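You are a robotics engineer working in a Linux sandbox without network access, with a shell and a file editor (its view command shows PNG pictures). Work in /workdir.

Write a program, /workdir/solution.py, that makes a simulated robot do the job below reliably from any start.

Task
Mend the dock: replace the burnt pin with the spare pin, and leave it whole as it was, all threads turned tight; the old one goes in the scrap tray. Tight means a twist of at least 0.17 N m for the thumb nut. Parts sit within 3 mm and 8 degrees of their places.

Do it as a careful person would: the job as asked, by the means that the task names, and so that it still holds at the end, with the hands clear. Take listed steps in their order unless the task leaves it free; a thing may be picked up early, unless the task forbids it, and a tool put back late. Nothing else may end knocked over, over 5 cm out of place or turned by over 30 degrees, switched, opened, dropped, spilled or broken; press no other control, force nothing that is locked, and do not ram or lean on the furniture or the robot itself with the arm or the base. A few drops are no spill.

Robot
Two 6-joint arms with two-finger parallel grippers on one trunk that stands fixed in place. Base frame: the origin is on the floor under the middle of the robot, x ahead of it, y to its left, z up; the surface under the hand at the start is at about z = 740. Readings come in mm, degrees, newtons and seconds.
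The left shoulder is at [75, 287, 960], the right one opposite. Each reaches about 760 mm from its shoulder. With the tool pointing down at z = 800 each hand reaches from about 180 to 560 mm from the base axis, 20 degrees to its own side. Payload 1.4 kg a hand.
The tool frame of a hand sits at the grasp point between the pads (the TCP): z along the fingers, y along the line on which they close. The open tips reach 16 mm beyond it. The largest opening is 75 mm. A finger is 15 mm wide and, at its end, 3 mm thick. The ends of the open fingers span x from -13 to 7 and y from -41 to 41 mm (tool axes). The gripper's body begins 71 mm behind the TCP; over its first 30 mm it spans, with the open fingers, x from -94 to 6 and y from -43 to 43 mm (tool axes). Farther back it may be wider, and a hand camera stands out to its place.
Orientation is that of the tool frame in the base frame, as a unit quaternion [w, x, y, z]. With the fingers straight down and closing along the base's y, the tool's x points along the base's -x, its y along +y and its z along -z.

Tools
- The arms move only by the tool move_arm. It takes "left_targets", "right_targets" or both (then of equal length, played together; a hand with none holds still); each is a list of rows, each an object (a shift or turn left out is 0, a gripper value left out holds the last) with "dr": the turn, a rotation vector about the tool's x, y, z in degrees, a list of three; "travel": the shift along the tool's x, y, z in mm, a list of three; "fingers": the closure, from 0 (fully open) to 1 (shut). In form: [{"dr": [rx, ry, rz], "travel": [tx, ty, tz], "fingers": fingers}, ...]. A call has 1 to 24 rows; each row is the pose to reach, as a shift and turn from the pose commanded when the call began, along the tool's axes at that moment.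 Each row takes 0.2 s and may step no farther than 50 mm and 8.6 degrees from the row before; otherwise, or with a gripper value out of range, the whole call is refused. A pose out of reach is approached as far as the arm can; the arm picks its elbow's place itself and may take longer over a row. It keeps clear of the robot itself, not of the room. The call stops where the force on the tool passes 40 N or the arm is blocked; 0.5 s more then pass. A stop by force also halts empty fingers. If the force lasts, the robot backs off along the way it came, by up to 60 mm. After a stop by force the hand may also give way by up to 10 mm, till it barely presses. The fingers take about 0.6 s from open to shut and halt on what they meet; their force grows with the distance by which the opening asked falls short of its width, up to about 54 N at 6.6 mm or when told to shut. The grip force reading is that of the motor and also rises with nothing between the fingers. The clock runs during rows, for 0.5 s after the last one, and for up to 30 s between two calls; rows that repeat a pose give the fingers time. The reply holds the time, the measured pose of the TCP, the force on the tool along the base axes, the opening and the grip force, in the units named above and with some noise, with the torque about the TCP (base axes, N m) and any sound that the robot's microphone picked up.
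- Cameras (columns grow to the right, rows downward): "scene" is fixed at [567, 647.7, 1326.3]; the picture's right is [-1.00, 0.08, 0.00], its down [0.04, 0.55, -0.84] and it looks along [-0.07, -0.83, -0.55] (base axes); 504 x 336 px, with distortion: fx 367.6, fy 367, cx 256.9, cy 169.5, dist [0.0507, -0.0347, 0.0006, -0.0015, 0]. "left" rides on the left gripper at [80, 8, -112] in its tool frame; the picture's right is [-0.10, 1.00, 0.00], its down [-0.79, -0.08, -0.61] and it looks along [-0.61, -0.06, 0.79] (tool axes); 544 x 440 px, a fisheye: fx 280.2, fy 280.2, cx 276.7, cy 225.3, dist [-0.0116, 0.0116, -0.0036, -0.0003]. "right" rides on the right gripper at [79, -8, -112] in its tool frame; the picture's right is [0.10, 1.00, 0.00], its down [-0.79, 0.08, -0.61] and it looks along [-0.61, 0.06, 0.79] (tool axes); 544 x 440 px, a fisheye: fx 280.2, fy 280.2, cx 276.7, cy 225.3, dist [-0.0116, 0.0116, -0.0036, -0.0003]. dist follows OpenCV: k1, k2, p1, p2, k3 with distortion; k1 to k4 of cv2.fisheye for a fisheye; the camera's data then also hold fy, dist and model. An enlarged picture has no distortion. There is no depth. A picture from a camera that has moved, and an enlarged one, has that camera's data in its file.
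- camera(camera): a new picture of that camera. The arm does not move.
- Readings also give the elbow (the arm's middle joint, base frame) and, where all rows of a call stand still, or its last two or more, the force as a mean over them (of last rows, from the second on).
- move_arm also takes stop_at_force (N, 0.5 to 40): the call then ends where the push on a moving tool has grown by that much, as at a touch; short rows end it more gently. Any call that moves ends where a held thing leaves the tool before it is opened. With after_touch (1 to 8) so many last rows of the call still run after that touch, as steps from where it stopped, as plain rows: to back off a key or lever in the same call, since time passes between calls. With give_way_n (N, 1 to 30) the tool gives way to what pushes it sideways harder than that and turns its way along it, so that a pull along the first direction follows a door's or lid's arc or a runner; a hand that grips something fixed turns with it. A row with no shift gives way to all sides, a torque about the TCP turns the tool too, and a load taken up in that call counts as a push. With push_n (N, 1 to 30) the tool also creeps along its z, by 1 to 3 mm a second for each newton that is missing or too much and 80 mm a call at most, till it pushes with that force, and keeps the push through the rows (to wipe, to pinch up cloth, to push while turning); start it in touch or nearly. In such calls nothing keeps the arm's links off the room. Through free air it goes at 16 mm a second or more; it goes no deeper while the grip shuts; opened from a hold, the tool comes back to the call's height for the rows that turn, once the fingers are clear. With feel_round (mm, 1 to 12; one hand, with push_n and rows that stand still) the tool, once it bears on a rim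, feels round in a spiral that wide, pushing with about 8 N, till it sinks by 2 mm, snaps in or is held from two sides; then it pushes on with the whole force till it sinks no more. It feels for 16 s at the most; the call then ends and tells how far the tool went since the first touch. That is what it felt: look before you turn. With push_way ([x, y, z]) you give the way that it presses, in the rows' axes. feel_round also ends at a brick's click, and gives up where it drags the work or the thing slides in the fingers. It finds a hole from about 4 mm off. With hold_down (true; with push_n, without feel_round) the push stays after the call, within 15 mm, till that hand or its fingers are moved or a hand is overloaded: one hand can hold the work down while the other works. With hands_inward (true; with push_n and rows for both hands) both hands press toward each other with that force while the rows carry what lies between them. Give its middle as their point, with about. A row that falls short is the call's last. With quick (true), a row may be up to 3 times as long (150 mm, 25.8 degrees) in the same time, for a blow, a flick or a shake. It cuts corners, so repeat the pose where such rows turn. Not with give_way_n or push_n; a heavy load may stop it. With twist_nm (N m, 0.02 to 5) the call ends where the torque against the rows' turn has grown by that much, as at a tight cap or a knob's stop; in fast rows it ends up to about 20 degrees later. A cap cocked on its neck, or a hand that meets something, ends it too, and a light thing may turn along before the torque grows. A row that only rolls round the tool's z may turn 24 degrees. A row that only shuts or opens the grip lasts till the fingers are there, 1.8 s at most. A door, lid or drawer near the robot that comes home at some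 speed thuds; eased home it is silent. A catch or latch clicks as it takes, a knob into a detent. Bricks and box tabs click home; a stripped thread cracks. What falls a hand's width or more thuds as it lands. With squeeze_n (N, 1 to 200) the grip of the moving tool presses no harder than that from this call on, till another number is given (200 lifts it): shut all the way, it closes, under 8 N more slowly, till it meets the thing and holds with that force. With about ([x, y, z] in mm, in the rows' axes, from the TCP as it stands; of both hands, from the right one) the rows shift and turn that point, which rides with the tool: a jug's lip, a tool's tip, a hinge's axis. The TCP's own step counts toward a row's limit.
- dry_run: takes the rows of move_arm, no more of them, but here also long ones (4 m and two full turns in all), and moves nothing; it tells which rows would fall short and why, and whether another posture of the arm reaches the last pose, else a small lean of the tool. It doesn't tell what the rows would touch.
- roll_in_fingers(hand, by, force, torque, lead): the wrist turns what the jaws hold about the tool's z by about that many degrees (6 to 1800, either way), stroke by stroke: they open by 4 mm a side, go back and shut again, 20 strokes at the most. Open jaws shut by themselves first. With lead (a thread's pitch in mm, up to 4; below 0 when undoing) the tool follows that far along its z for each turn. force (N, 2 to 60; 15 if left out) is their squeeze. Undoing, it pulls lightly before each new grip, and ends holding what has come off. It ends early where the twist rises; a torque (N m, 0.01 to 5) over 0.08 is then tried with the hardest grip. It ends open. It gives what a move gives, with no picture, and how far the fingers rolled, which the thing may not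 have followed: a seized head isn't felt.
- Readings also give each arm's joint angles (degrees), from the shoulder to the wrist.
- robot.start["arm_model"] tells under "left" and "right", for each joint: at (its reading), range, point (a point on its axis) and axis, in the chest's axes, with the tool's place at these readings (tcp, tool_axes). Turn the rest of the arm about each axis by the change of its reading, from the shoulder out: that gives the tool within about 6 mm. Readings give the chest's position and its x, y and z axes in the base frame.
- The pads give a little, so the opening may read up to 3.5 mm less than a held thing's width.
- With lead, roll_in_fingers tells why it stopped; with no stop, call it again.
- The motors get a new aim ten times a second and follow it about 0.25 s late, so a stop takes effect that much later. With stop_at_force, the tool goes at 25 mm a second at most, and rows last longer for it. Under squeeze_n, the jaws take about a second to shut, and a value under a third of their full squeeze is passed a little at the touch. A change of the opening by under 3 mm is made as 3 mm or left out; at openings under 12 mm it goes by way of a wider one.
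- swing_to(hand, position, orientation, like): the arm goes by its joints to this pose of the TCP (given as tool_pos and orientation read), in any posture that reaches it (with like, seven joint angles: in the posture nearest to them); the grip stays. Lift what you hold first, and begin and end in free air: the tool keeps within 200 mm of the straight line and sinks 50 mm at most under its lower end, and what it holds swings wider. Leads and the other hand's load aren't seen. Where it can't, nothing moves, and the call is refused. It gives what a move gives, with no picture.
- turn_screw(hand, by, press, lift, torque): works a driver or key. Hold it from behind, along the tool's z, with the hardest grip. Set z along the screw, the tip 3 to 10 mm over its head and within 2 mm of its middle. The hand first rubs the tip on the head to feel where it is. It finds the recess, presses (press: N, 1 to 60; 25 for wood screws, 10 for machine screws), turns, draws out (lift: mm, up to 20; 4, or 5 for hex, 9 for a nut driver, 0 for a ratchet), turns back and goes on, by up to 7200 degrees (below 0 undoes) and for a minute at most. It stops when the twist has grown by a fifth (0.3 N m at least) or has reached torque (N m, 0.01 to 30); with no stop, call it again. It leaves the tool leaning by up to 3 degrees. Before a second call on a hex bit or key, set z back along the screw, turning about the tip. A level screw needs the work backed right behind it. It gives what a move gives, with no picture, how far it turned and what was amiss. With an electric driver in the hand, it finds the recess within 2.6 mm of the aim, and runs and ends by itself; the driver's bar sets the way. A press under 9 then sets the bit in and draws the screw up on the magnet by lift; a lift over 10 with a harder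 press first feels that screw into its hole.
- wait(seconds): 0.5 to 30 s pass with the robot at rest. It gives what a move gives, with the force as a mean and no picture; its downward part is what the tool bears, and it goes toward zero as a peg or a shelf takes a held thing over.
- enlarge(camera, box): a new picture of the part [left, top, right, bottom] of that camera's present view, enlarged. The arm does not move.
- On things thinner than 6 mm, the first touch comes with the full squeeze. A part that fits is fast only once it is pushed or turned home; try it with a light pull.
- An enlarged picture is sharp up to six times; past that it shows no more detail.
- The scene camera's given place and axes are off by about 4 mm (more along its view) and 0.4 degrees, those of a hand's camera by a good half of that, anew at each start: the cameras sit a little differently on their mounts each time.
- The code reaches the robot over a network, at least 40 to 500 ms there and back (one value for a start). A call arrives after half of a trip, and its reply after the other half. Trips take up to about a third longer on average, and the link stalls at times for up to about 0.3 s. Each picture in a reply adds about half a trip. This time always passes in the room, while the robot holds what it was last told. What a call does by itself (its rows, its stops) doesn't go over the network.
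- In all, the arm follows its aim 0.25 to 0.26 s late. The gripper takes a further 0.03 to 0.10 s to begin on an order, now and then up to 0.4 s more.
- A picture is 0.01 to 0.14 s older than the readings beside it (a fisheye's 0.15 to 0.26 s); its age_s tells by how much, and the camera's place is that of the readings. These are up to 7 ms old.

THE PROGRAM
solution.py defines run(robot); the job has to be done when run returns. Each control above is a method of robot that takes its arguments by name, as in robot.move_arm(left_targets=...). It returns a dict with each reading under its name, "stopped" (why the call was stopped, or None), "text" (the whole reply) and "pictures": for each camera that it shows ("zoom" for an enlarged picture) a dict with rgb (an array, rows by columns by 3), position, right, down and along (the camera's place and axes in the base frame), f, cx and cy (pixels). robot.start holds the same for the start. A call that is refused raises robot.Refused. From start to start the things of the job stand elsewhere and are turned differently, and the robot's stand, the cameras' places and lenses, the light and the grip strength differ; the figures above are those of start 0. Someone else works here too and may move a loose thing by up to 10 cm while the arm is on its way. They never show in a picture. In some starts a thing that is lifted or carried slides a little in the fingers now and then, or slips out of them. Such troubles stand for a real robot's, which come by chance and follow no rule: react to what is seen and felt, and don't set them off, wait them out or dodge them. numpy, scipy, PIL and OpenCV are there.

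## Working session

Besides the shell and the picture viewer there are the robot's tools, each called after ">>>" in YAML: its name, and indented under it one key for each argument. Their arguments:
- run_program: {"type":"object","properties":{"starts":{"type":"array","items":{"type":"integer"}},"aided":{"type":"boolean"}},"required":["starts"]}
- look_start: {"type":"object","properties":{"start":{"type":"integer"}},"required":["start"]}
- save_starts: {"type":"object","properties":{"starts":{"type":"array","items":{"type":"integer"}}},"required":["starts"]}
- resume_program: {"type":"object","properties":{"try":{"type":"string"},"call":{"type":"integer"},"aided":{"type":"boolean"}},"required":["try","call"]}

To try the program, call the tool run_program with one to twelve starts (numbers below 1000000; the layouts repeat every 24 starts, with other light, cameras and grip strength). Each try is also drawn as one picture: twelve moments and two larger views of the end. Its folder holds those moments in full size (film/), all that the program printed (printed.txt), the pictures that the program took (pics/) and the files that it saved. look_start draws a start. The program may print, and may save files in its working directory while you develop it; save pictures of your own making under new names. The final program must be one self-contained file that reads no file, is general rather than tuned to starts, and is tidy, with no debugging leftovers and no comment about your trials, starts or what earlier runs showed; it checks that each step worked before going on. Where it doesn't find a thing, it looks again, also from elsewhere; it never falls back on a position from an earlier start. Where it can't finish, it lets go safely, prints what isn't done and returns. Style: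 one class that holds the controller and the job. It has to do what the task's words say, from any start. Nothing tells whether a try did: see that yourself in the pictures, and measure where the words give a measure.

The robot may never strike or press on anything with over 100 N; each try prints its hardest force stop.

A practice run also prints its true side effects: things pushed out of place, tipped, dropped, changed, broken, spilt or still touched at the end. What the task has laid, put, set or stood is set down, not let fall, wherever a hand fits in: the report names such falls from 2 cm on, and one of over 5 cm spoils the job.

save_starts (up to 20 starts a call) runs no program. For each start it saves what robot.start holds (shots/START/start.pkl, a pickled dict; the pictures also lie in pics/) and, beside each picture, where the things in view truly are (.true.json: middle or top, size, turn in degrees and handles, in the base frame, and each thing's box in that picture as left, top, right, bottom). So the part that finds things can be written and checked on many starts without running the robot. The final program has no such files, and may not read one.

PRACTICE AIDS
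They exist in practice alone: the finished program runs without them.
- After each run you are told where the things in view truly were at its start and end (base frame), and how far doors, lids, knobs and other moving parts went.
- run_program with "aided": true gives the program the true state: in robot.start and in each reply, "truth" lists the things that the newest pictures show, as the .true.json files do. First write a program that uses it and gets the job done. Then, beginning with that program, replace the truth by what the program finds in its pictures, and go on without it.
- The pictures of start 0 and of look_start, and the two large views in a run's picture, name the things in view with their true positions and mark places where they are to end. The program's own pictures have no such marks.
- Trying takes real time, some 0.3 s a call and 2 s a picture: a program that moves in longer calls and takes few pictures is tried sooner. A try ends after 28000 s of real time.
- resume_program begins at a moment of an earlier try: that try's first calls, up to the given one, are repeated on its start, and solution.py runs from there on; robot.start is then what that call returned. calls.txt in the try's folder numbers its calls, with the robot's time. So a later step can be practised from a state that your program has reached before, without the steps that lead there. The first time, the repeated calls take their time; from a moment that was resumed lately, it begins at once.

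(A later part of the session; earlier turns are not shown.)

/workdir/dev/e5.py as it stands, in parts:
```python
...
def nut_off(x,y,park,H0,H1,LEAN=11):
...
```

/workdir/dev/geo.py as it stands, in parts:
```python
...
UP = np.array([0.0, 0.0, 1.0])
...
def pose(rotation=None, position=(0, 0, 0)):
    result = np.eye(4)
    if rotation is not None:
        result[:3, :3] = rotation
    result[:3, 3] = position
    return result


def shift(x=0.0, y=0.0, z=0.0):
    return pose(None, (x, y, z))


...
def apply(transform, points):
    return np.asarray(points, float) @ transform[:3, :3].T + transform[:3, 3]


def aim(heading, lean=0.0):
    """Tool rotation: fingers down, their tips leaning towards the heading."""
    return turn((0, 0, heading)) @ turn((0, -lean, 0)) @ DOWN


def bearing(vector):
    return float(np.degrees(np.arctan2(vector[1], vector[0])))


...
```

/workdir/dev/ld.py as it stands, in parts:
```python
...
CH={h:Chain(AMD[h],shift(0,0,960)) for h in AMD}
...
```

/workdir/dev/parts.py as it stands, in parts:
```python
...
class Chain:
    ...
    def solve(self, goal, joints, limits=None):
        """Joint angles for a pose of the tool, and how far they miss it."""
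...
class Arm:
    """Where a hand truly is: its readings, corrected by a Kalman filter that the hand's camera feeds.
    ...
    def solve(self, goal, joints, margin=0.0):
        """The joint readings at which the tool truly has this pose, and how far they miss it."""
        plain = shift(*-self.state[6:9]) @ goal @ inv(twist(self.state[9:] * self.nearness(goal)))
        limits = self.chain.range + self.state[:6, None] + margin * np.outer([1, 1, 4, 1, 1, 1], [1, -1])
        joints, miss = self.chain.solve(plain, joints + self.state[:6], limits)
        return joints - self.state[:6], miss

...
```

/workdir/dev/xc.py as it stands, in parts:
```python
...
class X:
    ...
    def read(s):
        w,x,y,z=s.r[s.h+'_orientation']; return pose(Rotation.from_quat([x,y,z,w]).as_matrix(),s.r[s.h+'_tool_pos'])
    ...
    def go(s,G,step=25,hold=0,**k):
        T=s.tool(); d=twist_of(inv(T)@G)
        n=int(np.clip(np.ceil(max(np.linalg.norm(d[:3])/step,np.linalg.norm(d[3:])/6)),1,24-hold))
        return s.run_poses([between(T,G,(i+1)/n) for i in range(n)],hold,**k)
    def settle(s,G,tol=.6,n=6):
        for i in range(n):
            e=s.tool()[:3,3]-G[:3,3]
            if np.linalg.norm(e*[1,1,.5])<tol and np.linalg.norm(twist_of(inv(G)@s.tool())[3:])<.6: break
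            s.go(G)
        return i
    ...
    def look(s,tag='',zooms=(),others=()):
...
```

```bash
cd /workdir && cat dev/parts.py dev/xc.py dev/e5.py dev/build.sh dev/dv.py dev/dims.py dev/ld.py
```

```text
# ---------------------------------------------------------------- the things, each in a frame at its foot

TABLE = 740.0
STUD_Y = 72.0
BRIDGE_Z, RING_Z, NUT_Z, PIN_Z = 54.0, 64.0, 70.0, 22.0

BASE = [block((-55, 55), (-100, 100), (0, 21.85), PALE, 1.25)]
BRIDGE = [block((-24, 24), (-86, 86), (0, 10), ORANGE)]
RING = [Lathe([(45.9, 0), (53.95, 0), (53.95, 16.9), (51.9, 19), (48.9, 19), (45.9, 15)], DARK)] + [
    block((-12, 12), span, (0, 6), DARK, 0.5) for span in ((-84, -50), (50, 84))]
NUT = [Lathe([(0, 14), (12.47, 14), (12.47, 25), (0, 25)], DARK), Lathe([(0, 0), (7, 0), (7, 14), (0, 14)], BRASS)]


def gripper(width, colour=OTHER, margin=0.0):
    solids = [block((-94, 9), (-75, 75), (-100, -54), OTHER)]
    for side in (-1, 1):
        sections = [[(x, side * (width / 2 + y), z) for x, y in (
            (front + margin, -margin), (back - margin, -margin), (front + margin, thick + margin), (back, 3 + margin))]
            for z, front, back, thick in ((16 + margin, 6, -6.4, 2.95), (-11.7, 6.15, -27.1, 7.7), (-55, 7, -69, 25))]
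        solids += [Hull(sections[0] + sections[1], colour), Hull(sections[1] + sections[2], colour)]
    return solids


class Chain:
    """An arm's joints, from the model that the robot gives of itself."""
    JOINTS = [0, 1, 3, 4, 5, 6]

    def __init__(self, model, chest):
        self.home, self.range = (np.array(model[key], float)[self.JOINTS] for key in ("at", "range"))
        self.points = apply(chest, np.array(model["point"])[self.JOINTS])
        self.axes = unit(np.array(model["axis"])[self.JOINTS] @ chest[:3, :3].T)
        self.tool = chest @ pose(Rotation.from_matrix(np.array(model["tool_axes"]).T).as_matrix(), model["tcp"])

    def links(self, joints):
        """The tool's pose, and each joint's point and axis."""
        total, points, axes = np.eye(4), [], []
        for point, axis, rotation in zip(self.points, self.axes, turn(self.axes * (joints - self.home)[:, None])):
            points.append(apply(total, point))
            axes.append(total[:3, :3] @ axis)
            total = total @ pose(rotation, point - rotation @ point)
        return total @ self.tool, np.array(points), np.array(axes)

    def place(self, joints):
        return self.links(joints)[0]

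    def solve(self, goal, joints, limits=None):
        """Joint angles for a pose of the tool, and how far they miss it."""
        weight = np.array([1, 1, 1, 3, 3, 3.0])
        for _ in range(40):
            tool, points, axes = self.links(joints)
            miss = np.r_[goal[:3, 3] - tool[:3, 3], turn_of(goal[:3, :3] @ tool[:3, :3].T)] * weight
            if np.linalg.norm(miss) < 0.01:
                break
            slopes = np.c_[np.radians(np.cross(axes, tool[:3, 3] - points)), axes].T * weight[:, None]
            step = np.linalg.solve(slopes.T @ slopes + 0.01 * np.eye(6), slopes.T @ miss)
            ahead = joints + step * min(1.0, 20.0 / np.abs(step).max())
            ahead = np.clip(ahead, *(self.range if limits is None else limits).T)
            if np.abs(ahead - joints).max() < 1e-3:
                break
            joints = ahead
        return joints, float(np.linalg.norm(miss))


class Arm:
    """Where a hand truly is: its readings, corrected by a Kalman filter that the hand's camera feeds.

    The state holds six joint offsets, a shift of the whole arm, and a remainder in the tool's axes
    that holds only near the place of the last look."""
    REMAINDER = np.diag([0.9, 0.9, 0.9, 0.3, 0.3, 0.3]) ** 2

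    def __init__(self, chain):
        self.chain = chain
        self.state = np.zeros(15)
        self.spread = np.diag([1.0, 1, 1, 4, 4, 4, 15, 15, 15] + [0] * 6) ** 2
        self.spread[9:, 9:] = self.REMAINDER
        self.anchor = chain.tool
        self.absorb(self.slopes(chain.home)[:3], np.zeros(3), np.eye(3) * 6.0 ** 2)

    def nearness(self, tool):
        step = twist_of(inv(self.anchor) @ tool)
        return np.exp(-(np.linalg.norm(step[:3]) + 2 * np.linalg.norm(step[3:])) / 100)

    def place(self, joints):
        tool = shift(*self.state[6:9]) @ self.chain.place(joints + self.state[:6])
        return tool @ twist(self.state[9:] * self.nearness(tool))

    def solve(self, goal, joints, margin=0.0):
        """The joint readings at which the tool truly has this pose, and how far they miss it."""
        plain = shift(*-self.state[6:9]) @ goal @ inv(twist(self.state[9:] * self.nearness(goal)))
        limits = self.chain.range + self.state[:6, None] + margin * np.outer([1, 1, 4, 1, 1, 1], [1, -1])
        joints, miss = self.chain.solve(plain, joints + self.state[:6], limits)
        return joints - self.state[:6], miss

    def slopes(self, joints):
        """How the tool moves, in its own axes, with each part of the state."""
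        tool, points, axes = self.chain.links(joints + self.state[:6])
        result = np.zeros((6, 15))
        result[:3, :6] = tool[:3, :3].T @ np.radians(np.cross(axes, tool[:3, 3] - points)).T
        result[3:, :6] = tool[:3, :3].T @ axes.T
        result[:3, 6:9], result[:, 9:] = tool[:3, :3].T, np.eye(6)
        return result

    def expect(self, joints):
        """Carries the filter to these readings; gives the covariance of the tool's pose in its own axes."""
        tool = shift(*self.state[6:9]) @ self.chain.place(joints + self.state[:6])
        keep = np.r_[np.ones(9), np.full(6, self.nearness(tool))]
        self.state, self.spread, self.anchor = self.state * keep, self.spread * np.outer(keep, keep), tool
        self.spread[9:, 9:] += self.REMAINDER * (1.25 - keep[-1] ** 2)
        slopes = self.slopes(joints)
        return slopes @ self.spread @ slopes.T

    def absorb(self, slopes, surprise, noise):
        gain = self.spread @ slopes.T @ np.linalg.inv(slopes @ self.spread @ slopes.T + noise)
        self.state = self.state + gain @ surprise
        self.spread = self.spread - gain @ slopes @ self.spread

    def correct(self, joints, tool, covariance):
        """Takes over a pose of the tool that was fitted with what expect gave as its prior."""
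        slopes = self.slopes(joints)
        gain = self.spread @ slopes.T @ np.linalg.inv(slopes @ self.spread @ slopes.T)
        self.spread = self.spread - gain @ slopes @ self.spread + gain @ covariance @ gain.T
        for _ in range(3):
            self.state = self.state + gain @ twist_of(inv(self.place(joints)) @ tool)
            self.anchor = shift(*self.state[6:9]) @ self.chain.place(joints + self.state[:6])


def carry_over(transform):
    """Maps a small motion in the axes of a frame to the same motion in the axes it is placed in."""
    rotation, (x, y, z) = transform[:3, :3], transform[:3, 3]
    lever = np.radians(np.array([[0, -z, y], [z, 0, -x], [-y, x, 0]]) @ rotation)
    return np.block([[rotation, lever], [np.zeros((3, 3)), rotation]])


def between(start, end, share):
    rotation = turn(turn_of(end[:3, :3] @ start[:3, :3].T) * share) @ start[:3, :3]
    return pose(rotation, start[:3, 3] + (end[:3, 3] - start[:3, 3]) * share)

import pickle,time
np.set_printoptions(precision=2,suppress=True,linewidth=200)
def moved(solids,T):
    out=[]
    for s in solids:
        if isinstance(s,Hull): out.append(Hull(apply(T,[p for l in s.lines for p in l]),s.colour))
        else: out.append(Lathe(s.profile+(0,T[2,3]),s.colour,apply(T,s.at)[:2]))
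    return out
class X:
    def __init__(s,robot,D,h='right'):
        s.robot=robot; s.r=robot.start; s.h=h; s.D=D; s.shots=[]
        am=pickle.loads(AM)
        s.chain=Chain(am[h],shift(0,0,960)); s.arm=Arm(s.chain); s.t0=time.time()
        s.mount=twist([79.7,-6.7,-111.3,-30.4,-27.75,81.0])
        s.on=[(BRIDGE,shift(z=54)),(RING,shift(z=64)),(NUT,shift(0,72,70)),(NUT,shift(0,-72,70))]
        s.extra=[]
    def note(s,r):
        if 'clock' in r: s.r=r
        if r.get('truth'): s.truth=r['truth']
        return r
    def read(s):
        w,x,y,z=s.r[s.h+'_orientation']; return pose(Rotation.from_quat([x,y,z,w]).as_matrix(),s.r[s.h+'_tool_pos'])
    def q(s): return s.chain.solve(s.read(),np.array(s.r[s.h+'_joint angles'])[Chain.JOINTS])[0]
    def tool(s): return s.arm.place(s.q())
    def show(s,tag=''):
        r=s.r;h=s.h;T=inv(s.D)@s.tool()
        print(tag,'t',r['clock'],int(time.time()-s.t0),T[:3,3],turn_of(T[:3,:3]@DOWN).round(1),'F',r[h+'_wrist_force'],r[h+'_ft_torque'],'w',r[h+'_width'],r[h+'_finger_force'],r['stopped'] or '',[ (k,v) for k,v in r.items() if not k.startswith(('left','right','chest')) and k not in('clock','text','stopped','truth','pictures','arm_model')] or '')
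    def run_poses(s,Ts,hold=0,fingers=None,**k):
        q=s.q(); R=inv(s.read()); rows=[]
        for T in Ts:
            if np.isscalar(T):
                rows.append({**(rows[-1] if rows else {}),'fingers':float(np.clip(1-T/75,0,1))}); continue
            q,m=s.arm.solve(T,q)
            if m>1: print('  short',round(m,1))
            d=twist_of(R@s.chain.place(q)); rows.append({'travel':d[:3].tolist(),'dr':d[3:].tolist()})
        rows+=[dict(rows[-1]) for _ in range(hold)]
        if fingers is not None:
            for r in rows: r['fingers']=fingers
        return s.note(s.robot.move_arm(**{s.h+'_targets':rows},**k))
    def go(s,G,step=25,hold=0,**k):
        T=s.tool(); d=twist_of(inv(T)@G)
        n=int(np.clip(np.ceil(max(np.linalg.norm(d[:3])/step,np.linalg.norm(d[3:])/6)),1,24-hold))
        return s.run_poses([between(T,G,(i+1)/n) for i in range(n)],hold,**k)
    def settle(s,G,tol=.6,n=6):
        for i in range(n):
            e=s.tool()[:3,3]-G[:3,3]
            if np.linalg.norm(e*[1,1,.5])<tol and np.linalg.norm(twist_of(inv(G)@s.tool())[3:])<.6: break
            s.go(G)
        return i
    def grip(s,width,n=1,**k):
        return s.note(s.robot.move_arm(**{s.h+'_targets':[{'fingers':float(np.clip(1-width/75,0,1))}]*n},**k))
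    def snap(s,tag='',zooms=(),cam=None):
        cam=cam or s.h
        r=s.note(s.robot.camera(camera=cam)); d=dict(r['pictures'][cam]); info=dict(read={k:v for k,v in s.r.items() if k not in('pictures','text')},tag=tag,cam=cam,truth=r.get('truth'),C=s.tool()@s.mount,D=s.D)
        s.shots.append({**d,**info}); P=[Picture(d)]; C=s.tool()@s.mount if cam==s.h else P[0].given
        for X,rad in zooms:
            Xc=apply(inv(C),X); u=P[0].project(Xc); k=P[0].focal[0]*rad/np.linalg.norm(Xc)
            b=[int(max(0,u[0]-k)),int(max(0,u[1]-k)),int(min(P[0].width,u[0]+k)),int(min(P[0].height,u[1]+k))]
            d=dict(s.robot.enlarge(camera=cam,box=b)['pictures']['zoom']); s.shots.append({**d,**info,'box':b}); P.append(Picture(d,P[0]))
        return P
    def look(s,tag='',zooms=(),others=()):
        P=s.snap(tag,zooms); q=s.q(); cov=s.arm.expect(q); T=s.arm.place(q); G=inv(T@s.mount)@s.D
        A=carry_over(inv(s.D)@T); cov=A@cov@A.T
        solids=BASE+s.extra+[x for so,t in s.on for x in moved(so,t)]; oth=[(gripper(s.r[s.h+'_width'],margin=1),inv(s.mount))]+list(others)
        e=Edges(P[0],solids,G,oth); rng=np.random.default_rng(0); S=G
        for k in (1.5,.6,.25):
            H=[S]+[S@twist(v) for v in rng.multivariate_normal(np.zeros(6),cov*k*k,600)]; S=H[e.score(H,4).argmax()]
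        info=np.linalg.inv(cov)
        f=Fit(P[:1],solids,G,info,oth,start=S)
        if len(P)>1: f=Fit(P,solids,G,info,oth,start=f.pose,reaches=(6,3,2))
        Tn=s.D@inv(f.pose)@inv(s.mount); B=np.linalg.inv(A); s.arm.correct(q,Tn,B@np.linalg.inv(f.information)@B.T)
        print(' look',tag,'%.2f'%f.share,f.count,'moved',Tn[:3,3]-T[:3,3],turn_of(Tn[:3,:3]@T[:3,:3].T),'state',s.arm.state[:9].round(1))
        s.P=P; s.cam=f.pose; s.oth=oth
        for sh in s.shots[-len(P):]: sh['fit']=f.pose
        return P
    def where(s,name):
        return [(t.get('centre'),t['yaw'],t.get('tilt')) for t in s.truth if t['name']==name]
    def save(s): pickle.dump(s.shots,open('shots.pkl','wb'))

def at(p,hd,lean,g=(-1,0,11)):
    return pose(aim(hd,lean),p)@shift(*-np.array(g,float))
def run(robot):
    x=X(robot,shift(500,-150,740))
    try: job(x,robot)
    finally: x.save()
def nut_off(x,y,park,H0,H1,LEAN=11):
    D=x.D; N=apply(D,[0,y,89.5])
    x.go(at(N+UP*25,H0,LEAN),fingers=0.5); x.look('b')
    x.on=x.on[:-1]; z=0
    G=at(N+UP*1.,H0,LEAN); x.go(G,step=6); x.settle(G,1); x.look('s'); x.settle(G,1); x.show('at')
    for i in range(11):
        dz=(H1-H0)/360*(z<6); T0=x.tool(); off=T0[:3,3]-at(N+UP*(z+1),H0,LEAN)[:3,3]
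        fw=[at(N+off+UP*(z+1+dz*j/9),H0+(H1-H0)*j/9,LEAN) for j in range(1,10)]
        bk=[at(N+off*[.5,.5,1-.3*j/9]*[2-j/9,2-j/9,1]+UP*(z+1+dz),H1+(H0-H1)*j/9,LEAN) for j in range(1,10)]
        x.run_poses([22.5]+fw+[fw[-1],36]+bk+[bk[-1]],quick=True); z+=dz; x.show('stroke %.1f'%z)
        if i%3==1: x.look('t'); print(x.where('thumb nut'))
    G=at(N+UP*(6+0.),H0,LEAN); x.settle(G,1); x.grip(0,squeeze_n=30); x.show('grip')
    x.go(shift(z=30)@x.tool(),step=5); x.show('lift'); x.look('off',[(N+UP*10,35)]); print(x.where('thumb nut'))
    x.go(at(np.array([*park,N[2]+36]),10,LEAN)); x.look('carry',[(x.tool()[:3,3]-UP*15,25)])
    x.go(at(np.array([*park,740+19.5+10]),10,LEAN)); x.go(at(np.array([*park,740+19.5-3]),10,LEAN),step=3,hold=1); x.show('down')
    x.grip(40,squeeze_n=200); x.go(shift(z=30)@x.tool(),step=10); x.look('parked',[([*park,750],30)]); print(x.where('thumb nut'))
    x.go(shift(z=90)@x.tool())
def job(x,robot):
    D=x.D
    x.go(pose(aim(10,10),apply(D,[-30,-40,160])),hold=1); x.look('a')
    nut_off(x,-72,(400,-200),-95,115)
    nut_off(x,72,(400,-130),-80,130)
    x.go(at(apply(D,[-30,0,130]),10,11)); x.look('nonuts',[(apply(D,[0,-72,75]),25)])
    # ring
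    hd=40; p=apply(D,[-50*np.sin(np.radians(hd)),50*np.cos(np.radians(hd)),74])
    x.go(at(p+UP*30,hd,11),fingers=1-22/75); x.look('ring0'); x.go(at(p,hd,11),step=6); x.settle(at(p,hd,11),1); x.look('ring1'); x.settle(at(p,hd,11),1); x.show('at')
    x.grip(0,n=2); x.show('grip'); x.on=x.on[:1]
    for k in range(4):
        x.go(shift(z=10)@x.tool(),step=3); x.show('lift')
    x.look('ringup',[(apply(D,[0,0,100]),95)]); print(x.where('dock ring'))
    pk=p+[-170,100,0]; x.go(at(pk+UP*40,hd,11)); x.go(at(pk-UP*54,hd,11)); x.go(at(pk-UP*67,hd,11),step=3,hold=1); x.show('down')
    x.grip(22); x.go(shift(z=40)@x.tool(),step=10); x.look('ringparked'); print(x.where('dock ring')); x.go(shift(z=90)@x.tool())
    # bridge
    p=apply(D,[0,-10,61]); hd=90
    x.go(at(p+UP*50,hd,5),fingers=1-66/75); x.look('br0'); x.go(at(p,hd,5),step=8); x.settle(at(p,hd,5),1); x.look('br1'); x.settle(at(p,hd,5),1); x.show('at')
    x.grip(0,n=2); x.show('grip'); x.on=[]
    for k in range(5):
        x.go(shift(z=10)@x.tool(),step=3); x.show('lift')
    x.look('bridgeup'); print(x.where('insulating bridge'))
    pk=np.array([300,-260,p[2]]); x.go(at(pk+UP*50,hd,5)); x.go(at(pk-UP*44,hd,5)); x.go(at(pk-UP*57,hd,5),step=3,hold=1); x.show('down')
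    x.grip(66); x.go(shift(z=40)@x.tool(),step=10); x.look('bridgeparked'); print(x.where('insulating bridge')); x.go(shift(z=90)@x.tool(),fingers=0)
    for (dx,dy,dz,hd,ln) in [(-20,0,130,10,10),(-20,-72,110,0,30),(-10,-10,110,70,15)]:
        x.go(pose(aim(hd,ln),apply(D,[dx,dy,dz])),hold=2); x.look('bare',[(apply(D,[0,-72,58]),42),(apply(D,[0,-11,45]),32)])
#!/bin/bash
# usage: build.sh experiment.py
cd /workdir/dev
python3 - <<'PY' > /tmp/am.py
import pickle
print('AM=',repr(pickle.dumps(pickle.load(open('/workdir/shots/0/start.pkl','rb'))['arm_model'])))
PY
cat geo.py parts.py /tmp/am.py xc.py "$@" > ../solution.py; python3 -c "import ast;ast.parse(open('/workdir/solution.py').read())"
from geo import *
import pickle
np.set_printoptions(precision=2,suppress=True,linewidth=170)
def looks(path):
    out=[]
    for s in pickle.load(open(path,'rb')):
        if 'box' in s: out[-1].append(Picture(s,out[-1][0]))
        else: out.append([Picture(s)])
        out[-1][-1].data=s
    return out
def tool(p,h=None):
    r=p.data['read']; h=h or p.data['cam']; w,x,y,z=r[h+'_orientation']
    return pose(Rotation.from_quat([x,y,z,w]).as_matrix(),r[h+'_tool_pos'])
def draw(p,bodies,k=2,wire=True,gain=1.0,im=None):
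    if im is None:
        im=cv2.resize(np.clip(255*(p.rgb[...,::-1]/255)**gain,0,255).astype(np.uint8),None,fx=k,fy=k,interpolation=cv2.INTER_CUBIC)
    for solids,T in bodies:
        eye=inv(T)[:3,3]
        for s in solids:
            P,_=s.outline(eye,3*np.linalg.norm(s.centre-eye)/p.focal[0]); X=apply(T,P)
            d,_=cast(bodies,unit(X)); v=d>np.linalg.norm(X,axis=1)-1
            for u in p.project(X[v]):
                if p.inside(u): cv2.circle(im,tuple(np.rint((u+.5)*k-.5).astype(int)),0,(255,255,0),-1)
    return im
def drawfit(p,f,k=2,im=None,gain=1.0):
    if im is None: im=cv2.resize(np.clip(255*(p.rgb[...,::-1]/255)**gain,0,255).astype(np.uint8),None,fx=k,fy=k,interpolation=cv2.INTER_CUBIC)
    for e in f.edges:
        if e.picture is not p: continue
        at,n=e.pixels(f.pose); o,s=e.measure(f.pose,3)
        for a,nn,oo,ss in zip(at,n,o,s):
            A=tuple(np.rint((a+.5)*k-.5).astype(int)); B=tuple(np.rint((a+nn*oo*5+.5)*k-.5).astype(int))
            if ss>.3: cv2.line(im,A,B,(255,255,0),1)
            cv2.circle(im,A,1,(0,255,0) if ss>.3 and abs(oo)<1.2 else (255,0,255),-1)
    return im
import sys; sys.path.insert(0,'/workdir')
from mont import mont
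from dv import *
from scipy.spatial import cKDTree
def dense(solids,eye):
    o=[s.outline(eye,0.4) for s in solids if s.colour!=OTHER]
    return np.vstack([a for a,b in o]),np.vstack([b for a,b in o])
def fitdims(obs,poses,P,free,spread,reaches=(6,4,3,2,2),sig=3.0,quiet=False):
    """obs: dicts pics, model(P)->solids, key, others(P)->list ; poses: key->pose"""
    keys=list(poses); n=len(free); N=n+6*len(keys); P=dict(P); P0=dict(P); g=dict(poses)
    for reach in reaches:
        A=[];b=[];w=[]
        for o in obs:
            T=poses[o['key']]; S=o['model'](P); eye=inv(T)[:3,3]
            D0,T0=dense(S,eye); alt={}
            for k in free:
                D1,T1=dense(o['model']({**P,k:P[k]+0.05}),eye)
                if D1.shape!=D0.shape or np.abs(D1-D0).max()>1e-9: alt[k]=(cKDTree(np.c_[D1,np.abs(T1)*2]),D1,T1)
            t0=cKDTree(D0)
            for p in o['pics']:
                e=Edges(p,S,T,o['others'](P) if 'others' in o else [])
                if not len(e.points): continue
                off,sure=e.measure(T,reach); J=np.zeros((len(off),N)); i=n+6*keys.index(o['key']); J[:,i:i+6]=e.slopes(T)
                at,nor=e.pixels(T); tg=np.abs(T0[t0.query(e.points)[1]])*2
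                def foot(tr,D,Tn):
                    j=tr.query(np.c_[e.points,tg])[1]; return D[j]+Tn[j]*((e.points-D[j])*Tn[j]).sum(1)[:,None]
                f0=p.project(apply(T,foot(cKDTree(np.c_[D0,np.abs(T0)*2]),D0,T0)))
                for k,a in alt.items():
                    J[:,free.index(k)]=((p.project(apply(T,foot(*a)))-f0)*nor).sum(1)/0.05
                A.append(J);b.append(off);w.append(sure)
        A=np.vstack(A);b=np.hstack(b);w=np.hstack(w)
        pr=np.r_[np.full(n,sig),np.tile(spread,len(keys))]**-2.0
        away=np.r_[[P[k]-P0[k] for k in free],np.hstack([twist_of(inv(g[k])@poses[k]) for k in keys])]
        x=np.zeros(N)
        for width in np.geomspace(reach+1,max(.8,reach/3),6):
            ww=w/(1+((b-A@x)/width)**2)**2; H=(A.T*ww)@A+np.diag(pr); x=np.linalg.solve(H,(A.T*ww)@b-pr*away)
        for i,k in enumerate(free): P[k]+=x[i]
        for i,k in enumerate(keys): poses[k]=poses[k]@twist(x[n+6*i:n+6*i+6])
        r=(b-A@x)[w>.3]
        if not quiet: print('reach',reach,'n',len(r),'of',len(b),'med %.2f'%np.median(np.abs(r)),'in %.2f'%(np.abs(r)<1.2).mean())
    sd=np.sqrt(np.diag(np.linalg.inv(H)))
    print(', '.join('%s=%.2f(%.2f)'%(k,P[k],sd[i]) for i,k in enumerate(free)))
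    return P
from dims import *
exec(open('/workdir/dev/parts.py').read())
src=open('/workdir/dev/xc.py').read(); exec(src[src.index('def moved'):src.index('class X')])
AMD=pickle.load(open('/workdir/shots/0/start.pkl','rb'))['arm_model']
CH={h:Chain(AMD[h],shift(0,0,960)) for h in AMD}
def qread(p,h='right'):
    return CH[h].solve(tool(p,h),np.array(p.data['read'][h+'_joint angles'])[Chain.JOINTS])[0]
```

```bash
cd /workdir && cat runs/008_start0/calls.txt | cut -c1-170 | tail -45; cat runs/008_start0/printed.txt | cut -c1-260 | tail -60; python3 -c "
import pickle
s=pickle.load(open('shots/0/start.pkl','rb'))
print(s['arm_model']['right'])
print(s['arm_model']['left'])
"; cat shots/0/pics/*scene*.true.json | head -c 3500
```

```text
23 59.0 s move_arm
24 59.1 s camera
25 64.8 s move_arm
26 70.3 s move_arm
27 75.7 s move_arm
28 75.8 s camera
29 76.8 s move_arm
30 77.7 s move_arm
31 78.5 s move_arm
32 79.3 s move_arm
33 80.2 s move_arm
34 81.0 s move_arm
35 82.6 s move_arm
36 84.7 s move_arm
37 84.8 s camera
38 85.0 s enlarge
39 89.5 s move_arm
40 89.6 s camera
41 89.7 s enlarge
42 91.4 s move_arm
43 93.4 s move_arm
44 94.5 s move_arm
45 95.8 s move_arm
46 96.1 s camera
47 96.2 s enlarge
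48 97.9 s move_arm
49 101.7 s move_arm
50 101.8 s camera
51 104.7 s move_arm
52 105.9 s move_arm
53 106.8 s move_arm
54 107.6 s move_arm
55 108.4 s move_arm
56 109.8 s move_arm
57 110.6 s move_arm
58 110.7 s camera
59 111.7 s move_arm
60 112.5 s move_arm
61 113.4 s move_arm
62 114.2 s move_arm
63 115.3 s move_arm
64 116.3 s move_arm
65 121.9 s move_arm
66 124.8 s move_arm
67 124.9 s camera
 look s 0.82 257 moved [0.07 0.59 0.01] [ 0.07 -0.   -0.07] state [  0.1  -0.4  -0.2  -3.2  -0.1   4.4 -15.3  -4.1  -0.9]
at t 14.8 20 [  0.24 -69.35 101.35] [ -9.   -8.3 -94.6] F [0.7, -0.1, -0.3] [-0.02, 0.02, -0.02] w 38.0 0.0  
stroke 0.6 t 20.4 28 [  1.1  -68.94 106.83] [ -8.6  -8.8 -94.7] F [-1.0, 0.4, 0.5] [0.01, 0.01, 0.02] w 36.3 0.1  
stroke 1.2 t 25.8 36 [  1.1  -69.16 105.23] [ -9.1  -8.3 -94.6] F [2.3, 0.7, -0.7] [0.0, 0.06, 0.0] w 36.3 0.1  
 look t 0.81 253 moved [-0.55  1.16 -0.46] [-0.05  0.05  0.25] state [  0.1  -0.4  -0.2  -3.1  -0.1   4.4 -15.2  -3.9  -1.4]
[([500.0, -78.0, 823.0], -90.0, 0), ([500.0, -222.0, 824.0], -32.0, 0)]
stroke 1.8 t 31.6 48 [  0.76 -67.92 105.31] [ -9.1  -8.3 -94.6] F [0.0, -0.8, 0.6] [0.0, 0.04, -0.02] w 36.3 0.1  
stroke 2.3 t 37.0 57 [  0.29 -69.31 104.3 ] [ -9.1  -8.2 -94.9] F [0.2, 0.5, -0.3] [0.01, -0.02, -0.02] w 36.3 0.1  
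stroke 2.9 t 42.5 64 [  0.08 -68.84 103.74] [ -9.3  -8.3 -94.5] F [0.8, 0.7, -0.2] [0.01, -0.06, 0.03] w 36.3 0.0  
 look t 0.81 251 moved [0.27 0.12 0.35] [-0.01 -0.15  0.05] state [  0.1  -0.4  -0.2  -3.1  -0.    4.4 -15.2  -4.   -1.5]
[([500.0, -78.0, 823.0], -90.0, 0), ([500.0, -222.0, 826.0], -129.0, 0)]
stroke 3.5 t 48.2 73 [  0.35 -68.57 105.29] [ -8.8  -8.5 -94.5] F [1.2, 0.1, -0.5] [0.01, -0.02, -0.01] w 36.3 0.1  
stroke 4.1 t 53.6 79 [ -0.87 -68.88 106.02] [ -9.5  -8.3 -94.6] F [-0.9, 0.2, -0.2] [0.02, -0.03, -0.03] w 36.3 0.2  
stroke 4.7 t 59.0 87 [  1.04 -69.13 106.58] [ -9.   -8.5 -94.9] F [-0.4, 0.3, 1.0] [0.03, -0.02, 0.01] w 36.2 0.0  
 look t 0.78 240 moved [0.3  0.12 0.02] [-0.01 -0.13  0.02] state [  0.1  -0.4  -0.2  -3.1  -0.    4.4 -15.2  -4.2  -1.3]
[([500.0, -78.0, 823.0], -90.0, 0), ([500.0, -222.0, 827.0], 138.0, 0)]
stroke 5.2 t 64.8 95 [  0.23 -68.93 106.79] [ -9.1  -8.3 -94.7] F [-0.4, 0.7, -0.5] [0.03, 0.01, -0.01] w 36.2 0.1  
stroke 5.8 t 70.3 102 [ -0.27 -69.27 106.29] [ -9.4  -8.1 -94.7] F [-3.2, -0.9, 0.2] [0.0, -0.05, 0.04] w 36.2 0.0  
stroke 6.4 t 75.7 108 [  0.93 -68.42 108.07] [ -8.6  -8.7 -94.7] F [0.4, -0.3, -0.1] [0.01, -0.02, -0.02] w 36.1 0.1  
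 look t 0.78 236 moved [-0.19  0.19  0.18] [0.04 0.04 0.04] state [  0.1  -0.4  -0.2  -3.1  -0.    4.4 -15.2  -4.2  -1.3]
[([500.0, -78.0, 823.0], -90.0, 0), ([500.0, -223.0, 829.0], 44.0, 0)]
grip t 82.6 119 [  0.46 -69.   106.65] [ -8.9  -8.4 -94.7] F [-1.4, 0.4, 0.1] [0.0, 0.01, -0.01] w 23.5 32.0  
lift t 84.7 122 [  1.3  -68.89 132.85] [ -9.   -8.3 -94.7] F [-0.2, -0.6, -0.6] [0.03, 0.01, -0.01] w 23.5 31.1  
 look off 0.78 442 moved [ 0.16 -0.84 -1.28] [ 0.03 -0.09 -0.21] state [  0.2  -0.3  -0.2  -3.3  -0.    4.5 -15.6  -4.5  -0.5]
[([500.0, -78.0, 823.0], -90.0, 0), ([502.0, -222.0, 855.0], 44.0, 0)]
 look carry 0.70 265 moved [-0.65 -1.49 -0.1 ] [ 0.16 -0.41 -0.  ] state [  0.4  -0.4   0.1  -3.6  -0.1   4.7 -15.5  -6.8  -0.1]
down t 93.4 142 [-103.08  -49.3    28.67] [  1.2 -11.   10.1] F [-0.4, -0.3, 4.0] [-0.07, 0.03, -0.01] w 23.5 31.7  
 look parked 0.98 102 moved [ 0.52  0.17 -0.21] [-0.11  0.    0.05] state [  0.4  -0.4  -0.1  -3.4  -0.    4.7 -15.4  -6.6  -1.2]
[([500.0, -78.0, 823.0], -90.0, 0), ([399.0, -198.0, 752.0], 150.0, 0)]
  short 33.9
 look b 0.33 69 moved [16.26  1.64  7.69] [-0.93 -0.47 -0.32] state [-1.9 -3.1  4.2 -5.2  0.2  2.6 -8.1 13.9 -0.6]
 look s 0.86 192 moved [-1.11  2.44  1.05] [ 1.16 -1.09 -0.35] state [-1.8 -3.4  4.2 -5.3  0.1  2.8 -8.6 13.  -2.2]
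at t 116.3 178 [  1.62  74.88 103.31] [ -6.9 -10.2 -79.7] F [0.1, -0.7, 1.0] [0.02, 0.0, 0.02] w 38.8 0.9  [('stops so far', 1)]
stroke 0.6 t 121.9 190 [ 1.66 89.1  96.41] [ -5.6  -7.9 -79. ] F [1.6, 2.0, 0.3] [0.04, -0.04, 0.09] w 36.1 0.9  [('stops so far', 1)]
stroke 1.2 t 124.8 199 [-5.31 68.83 99.38] [13.1 -4.8 19. ] F [3.6, -0.5, 0.5] [0.13, 0.07, -0.07] w 24.5 13.0 stopped in row 10 (right hand): the arm was blocked (hand on something outside); the commanded pose is now the measured one [('stops so far', 2), ('s
 look t 0.87 343 moved [-11.18  -2.04  -6.84] [ 0.5   2.45 -1.26] state [-0.4 -2.   3.3 -5.2  0.1  4.5 -9.1  1.1  2.6]
[([500.0, -78.0, 823.0], 91.0, 0), ([399.0, -198.0, 752.0], 150.0, 0)]
Traceback (most recent call last):
  File "solution.py", line 595, in run
    try: job(x,robot)
         ~~~^^^^^^^^^
  File "solution.py", line 618, in job
    nut_off(x,72,(400,-130),-80,130)
    ~~~~~~~^^^^^^^^^^^^^^^^^^^^^^^^^
  File "solution.py", line 606, in nut_off
    x.run_poses([22.5]+fw+[fw[-1],36]+bk+[bk[-1]],quick=True); z+=dz; x.show('stroke %.1f'%z)
    ~~~~~~~~~~~^^^^^^^^^^^^^^^^^^^^^^^^^^^^^^^^^^^^^^^^^^^^^^
  File "solution.py", line 550, in run_poses
    return s.note(s.robot.move_arm(**{s.h+'_targets':rows},**k))
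                  ~~~~~~~~~~~~~~~~^^^^^^^^^^^^^^^^^^^^^^^^^^^^^
Refused: row 2 steps farther than a row can; nothing moved
{'at': [11.98, 7.76, 0.0, 93.89, 79.32, 89.6, 11.95], 'range': [[-148.0, 173.0], [-88.0, 118.0], [0.0, 0.0], [2.0, 175.0], [-88.0, 88.0], [2.0, 178.0], [-118.0, 118.0]], 'point': [[60.0, -300.0, -40.9], [79.6, -295.8, 0.0], [79.6, -295.8, 0.0], [114.4, -288.4, 261.6], [361.0, -236.1, 270.8], [398.4, -228.2, 196.2], [359.2, -236.3, 161.6]], 'axis': [[0.0, 0.0, 1.0], [-0.2075, 0.9782, 0.0], [0.0, 0.0, 0.0], [-0.2075, 0.9782, 0.0], [-0.2075, 0.9782, 0.0], [-0.9781, -0.2075, 0.017], [-0.0181, 0.0033, -0.9998]], 'slides': [False, False, False, False, False, False, False], 'tcp': [312.8, -235.9, 31.4], 'tool_axes': [[-0.9998, -0.0004, 0.0181], [-0.0004, 1.0, 0.0033], [-0.0181, 0.0033, -0.9998]]}
{'at': [41.92, 12.23, 0.0, 88.1, 78.33, 90.14, 41.75], 'range': [[-148.0, 173.0], [-88.0, 118.0], [0.0, 0.0], [2.0, 175.0], [-88.0, 88.0], [2.0, 178.0], [-118.0, 118.0]], 'point': [[60.0, 300.0, -40.9], [74.9, 286.6, 0.0], [74.9, 286.6, 0.0], [116.5, 249.2, 258.0], [303.8, 81.0, 273.1], [334.5, 53.5, 200.0], [305.8, 79.4, 163.8]], 'axis': [[0.0, 0.0, -1.0], [0.6681, 0.744, 0.0], [0.0, 0.0, 0.0], [0.6681, 0.744, 0.0], [0.6681, 0.744, 0.0], [0.7438, -0.668, 0.0233], [-0.019, 0.0138, 0.9997]], 'slides': [False, False, False, False, False, False, False], 'tcp': [264.3, 77.7, 32.0], 'tool_axes': [[-0.9998, 0.0029, -0.019], [0.0031, 0.9999, -0.0137], [0.019, -0.0138, -0.9997]]}
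{"time_s": 0.0, "things": [{"name": "spare pin", "centre": [400.0, -263.0, 762.0], "size": [14.0, 14.0, 44.0], "yaw": 66.0, "tilt": 0, "foot_top_z": [740.0, 784.0], "box": [288, 149, 294, 163]}, {"name": "insulating bridge", "centre": [500.0, -150.0, 799.0], "size": [172.0, 48.0, 10.0], "yaw": -90.0, "tilt": 0, "foot_top_z": [794.0, 804.0], "box": [250, 149, 273, 188]}, {"name": "dock ring", "centre": [500.0, -150.0, 814.0], "size": [168.0, 108.0, 19.0], "yaw": -90.0, "tilt": 0, "foot_top_z": [804.0, 823.0], "box": [240, 148, 281, 184]}, {"name": "thumb nut", "centre": [500.0, -78.0, 823.0], "size": [25.0, 25.0, 25.0], "yaw": -90.0, "tilt": 0, "foot_top_z": [810.0, 835.0], "box": [258, 168, 268, 181]}, {"name": "thumb nut", "centre": [500.0, -222.0, 823.0], "size": [25.0, 25.0, 25.0], "yaw": -90.0, "tilt": 0, "foot_top_z": [810.0, 835.0], "box": [254, 139, 263, 150]}, {"name": "dock scrap", "top": [560.0, 150.0, 744.0], "size": [104.0, 84.0], "yaw": -90.0}, {"name": "spares board", "centre": [540.0, -350.0, 750.0], "size": [60.0, 70.0, 20.0], "yaw": -90.0, "tilt": 0, "foot_top_z": [740.0, 760.0], "box": [231, 142, 254, 154]}, {"name": "scrap tray", "centre": [560.0, 150.0, 757.0], "size": [110.0, 90.0, 35.0], "yaw": -90.0, "tilt": 0, "foot_top_z": [740.0, 775.0], "box": [219, 241, 267, 297]}]}
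```

View /workdir/start0/pics/000_right.png

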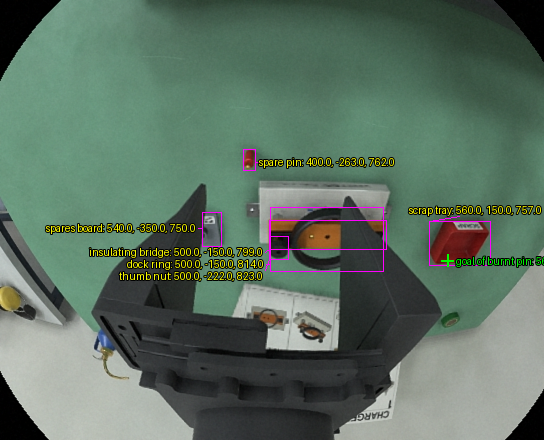

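View /workdir/start0/pics/000_scene.png

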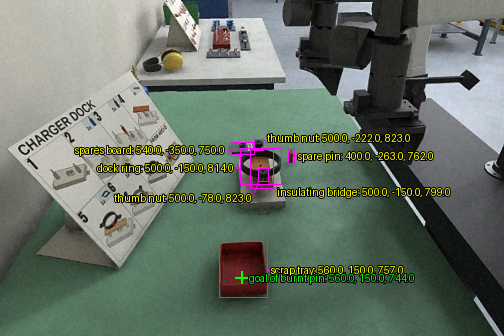

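```bash
cd /workdir/dev && cat > t9.py <<'E'
from ld import *
def at(p,hd,lean,g=(-1,0,11)):
    return pose(aim(hd,lean),p)@shift(*-np.array(g,float))
a=Arm(CH['right']); a.state[:9]=[.4,-.4,-.1,-3.4,0,4.7,-15.4,-6.6,-1.2]
c=CH['right']
for P in [(500,-78,829.5),(500,-78,854.5),(500,22,829.5),(550,22,829.5),(500,-322,829.5),(550,-322,829.5)]:
  rad=bearing(np.array(P[:2])-(60,-300))
  for lean in (11,16,22,28,34):
    ok=[]
    for sg in (1,-1):
        q=c.home.copy(); last=None
        for d in range(0,140,5):
            q,m=a.solve(at(P,rad+sg*d,lean),q,margin=2)
            if m>.5: break
            last=(sg*d,q.round(0))
        ok.append(last)
    print(P,round(rad),lean,ok)
E
python3 t9.py
```

```text
(500, -78, 829.5) 27 11 [(105, array([  27.,   65.,   36.,   86.,   79., -109.])), (-105, array([ 25.,  65.,  36.,  86., 101., 100.]))]
(500, -78, 829.5) 27 16 [(95, array([  25.,   66.,   34.,   86.,   74., -101.])), (-95, array([ 27.,  66.,  34.,  85., 106.,  91.]))]
(500, -78, 829.5) 27 22 [(90, array([ 23.,  66.,  35.,  84.,  68., -98.])), (-90, array([ 29.,  66.,  35.,  84., 112.,  88.]))]
(500, -78, 829.5) 27 28 [(85, array([ 21.,  64.,  40.,  80.,  62., -95.])), (-85, array([ 31.,  63.,  41.,  80., 118.,  85.]))]
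(500, -78, 829.5) 27 34 [(85, array([ 19.,  65.,  39.,  81.,  56., -97.])), (-85, array([ 33.,  64.,  40.,  81., 124.,  88.]))]
(500, -78, 854.5) 27 11 [(75, array([ 27.,  65.,  30.,  85.,  79., -79.])), (-75, array([ 25.,  65.,  30.,  85., 101.,  69.]))]
(500, -78, 854.5) 27 16 [(80, array([ 25.,  63.,  34.,  84.,  74., -85.])), (-80, array([ 27.,  63.,  34.,  84., 106.,  76.]))]
(500, -78, 854.5) 27 22 [(80, array([ 23.,  61.,  38.,  82.,  68., -87.])), (-80, array([ 29.,  61.,  38.,  82., 112.,  78.]))]
(500, -78, 854.5) 27 28 [(80, array([ 21.,  60.,  41.,  80.,  62., -89.])), (-80, array([ 31.,  60.,  41.,  80., 118.,  80.]))]
(500, -78, 854.5) 27 34 [(80, array([ 19.,  60.,  42.,  79.,  56., -91.])), (-80, array([ 33.,  60.,  43.,  79., 124.,  82.]))]
(500, 22, 829.5) 36 11 [None, None]
(500, 22, 829.5) 36 16 [None, None]
(500, 22, 829.5) 36 22 [(40, array([ 34.,  73.,  22.,  73.,  75., -45.])), (-40, array([ 37.,  72.,  23.,  72., 104.,  35.]))]
(500, 22, 829.5) 36 28 [(55, array([ 31.,  70.,  29.,  70.,  66., -61.])), (-60, array([ 40.,  77.,  14.,  80., 115.,  56.]))]
(500, 22, 829.5) 36 34 [(65, array([ 29.,  74.,  20.,  77.,  58., -73.])), (-65, array([ 42.,  72.,  24.,  75., 122.,  62.]))]
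(550, 22, 829.5) 33 11 [None, None]
(550, 22, 829.5) 33 16 [None, None]
(550, 22, 829.5) 33 22 [None, None]
(550, 22, 829.5) 33 28 [(10, array([ 32.,  78.,  14.,  65.,  85., -15.])), (-10, array([33., 78., 14., 65., 95.,  5.]))]
(550, 22, 829.5) 33 34 [(40, array([ 28.,  75.,  21.,  62.,  67., -44.])), (-40, array([ 37.,  74.,  23.,  61., 113.,  34.]))]
(500, -322, 829.5) -3 11 [(110, array([  -1.,   47.,   70.,   70.,   80., -113.])), (-120, array([ -3.,  47.,  70.,  73., 100., 116.]))]
(500, -322, 829.5) -3 16 [(110, array([  -3.,   49.,   66.,   74.,   75., -115.])), (-115, array([ -1.,  50.,  65.,  77., 104., 113.]))]
(500, -322, 829.5) -3 22 [(105, array([  -6.,   51.,   64.,   76.,   69., -113.])), (-115, array([  1.,  54.,  58.,  83., 109., 116.]))]
(500, -322, 829.5) -3 28 [(100, array([  -8.,   52.,   63.,   77.,   63., -111.])), (-105, array([  3.,  55.,  57.,  83., 116., 109.]))]
(500, -322, 829.5) -3 34 [(100, array([ -10.,   55.,   58.,   82.,   58., -115.])), (-100, array([  5.,  56.,  56.,  84., 122., 107.]))]
(550, -322, 829.5) -3 11 [(110, array([  -1.,   63.,   39.,   85.,   80., -113.])), (-110, array([ -3.,  63.,  39.,  85., 100., 106.]))]
(550, -322, 829.5) -3 16 [(100, array([  -3.,   65.,   36.,   86.,   74., -105.])), (-95, array([ -1.,  64.,  38.,  84., 106.,  92.]))]
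(550, -322, 829.5) -3 22 [(95, array([  -5.,   66.,   35.,   86.,   68., -102.])), (-90, array([  1.,  64.,  38.,  83., 112.,  89.]))]
(550, -322, 829.5) -3 28 [(90, array([  -7.,   65.,   38.,   83.,   62., -100.])), (-90, array([  3.,  66.,  36.,  86., 118.,  92.]))]
(550, -322, 829.5) -3 34 [(85, array([ -9.,  62.,  44.,  78.,  56., -96.])), (-85, array([  5.,  63.,  42.,  81., 124.,  89.]))]
```

```bash
cd /workdir/dev && python3 - <<'E'
s=open('e5.py').read()
s=s.replace("""    x.go(at(N+UP*25,H0,LEAN),fingers=0.5); x.look('b')""","""    x.go(at(N+UP*25,(H0+H1)/2,LEAN),fingers=0.5); x.look('b'); x.go(at(N+UP*1,(H0+H1)/2,LEAN),step=8)""")
s=s.replace("G=at(N+UP*(6+0.),H0,LEAN); x.settle(G,1)","G=at(N+UP*(6+0.),(H0+H1)/2,LEAN); x.go(G); x.settle(G,1)")
s=s.replace("for i in range(11):","for i in range(12):")
s=s.replace("""    x.go(pose(aim(10,10),apply(D,[-30,-40,160])),hold=1); x.look('a')
    nut_off(x,-72,(400,-200),-95,115)
    nut_off(x,72,(400,-130),-80,130)""","""    x.arm.state[:9]=[.4,-.4,-.1,-3.4,0,4.7,-15.4,-6.6,-1.2]; x.arm.spread[:9,:9]*=.2; x.on=x.on[:-1]
    x.go(pose(aim(10,10),apply(D,[-30,-40,140])),hold=1); x.look('a')
    nut_off(x,72,(400,-130),-68,122)""")
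open('e6.py','w').write(s)
E
./build.sh e6.py; for i in 0 1 2 3 4 5 6 7 8 9 10 11; do python3 -c "
import json,glob
t=json.load(open(glob.glob('/workdir/shots/$i/pics/*scene*.true.json')[0]))['things']
print($i,[(x['name'][:9],x.get('centre')) for x in t if x['name'] in('dock ring','spare pin','scrap tray','spares board')])"; done
```

```text
0 [('spare pin', [400.0, -263.0, 762.0]), ('dock ring', [500.0, -150.0, 814.0]), ('spares bo', [540.0, -350.0, 750.0]), ('scrap tra', [560.0, 150.0, 757.0])]
1 [('spare pin', [610.0, -138.0, 762.0]), ('dock ring', [500.0, -100.0, 814.0]), ('scrap tra', [560.0, 200.0, 757.0]), ('spares bo', [540.0, -300.0, 750.0])]
2 [('spare pin', [476.0, -332.0, 762.0]), ('dock ring', [500.0, -150.0, 814.0]), ('spares bo', [540.0, -350.0, 750.0]), ('scrap tra', [560.0, 150.0, 757.0])]
3 [('spare pin', [627.0, -136.0, 762.0]), ('dock ring', [500.0, -150.0, 814.0]), ('scrap tra', [560.0, 150.0, 757.0]), ('spares bo', [540.0, -350.0, 750.0])]
4 [('spare pin', [572.0, -157.0, 762.0]), ('dock ring', [500.0, -100.0, 814.0]), ('spares bo', [540.0, -300.0, 750.0]), ('scrap tra', [560.0, 200.0, 757.0])]
5 [('spare pin', [392.0, -189.0, 762.0]), ('dock ring', [500.0, -150.0, 814.0]), ('scrap tra', [560.0, 150.0, 757.0]), ('spares bo', [540.0, -350.0, 750.0])]
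6 [('spare pin', [362.0, -212.0, 762.0]), ('dock ring', [500.0, -200.0, 814.0]), ('scrap tra', [560.0, 100.0, 757.0]), ('spares bo', [540.0, -400.0, 750.0])]
7 [('spare pin', [601.0, -380.0, 770.0]), ('dock ring', [500.0, -250.0, 814.0]), ('scrap tra', [560.0, 50.0, 757.0]), ('spares bo', [572.0, -407.0, 750.0])]
8 [('spare pin', [414.0, -224.0, 762.0]), ('dock ring', [500.0, -50.0, 814.0]), ('scrap tra', [560.0, 250.0, 757.0]), ('spares bo', [540.0, -250.0, 750.0])]
9 [('spare pin', [458.0, -272.0, 762.0]), ('dock ring', [550.0, -250.0, 814.0]), ('scrap tra', [610.0, 50.0, 757.0]), ('spares bo', [590.0, -450.0, 750.0])]
10 [('spare pin', [576.0, -341.0, 762.0]), ('dock ring', [500.0, -200.0, 814.0]), ('spares bo', [540.0, -400.0, 750.0]), ('scrap tra', [560.0, 100.0, 757.0])]
11 [('spare pin', [351.0, -240.0, 762.0]), ('dock ring', [500.0, -150.0, 814.0]), ('spares bo', [540.0, -350.0, 750.0]), ('scrap tra', [560.0, 150.0, 757.0])]
```

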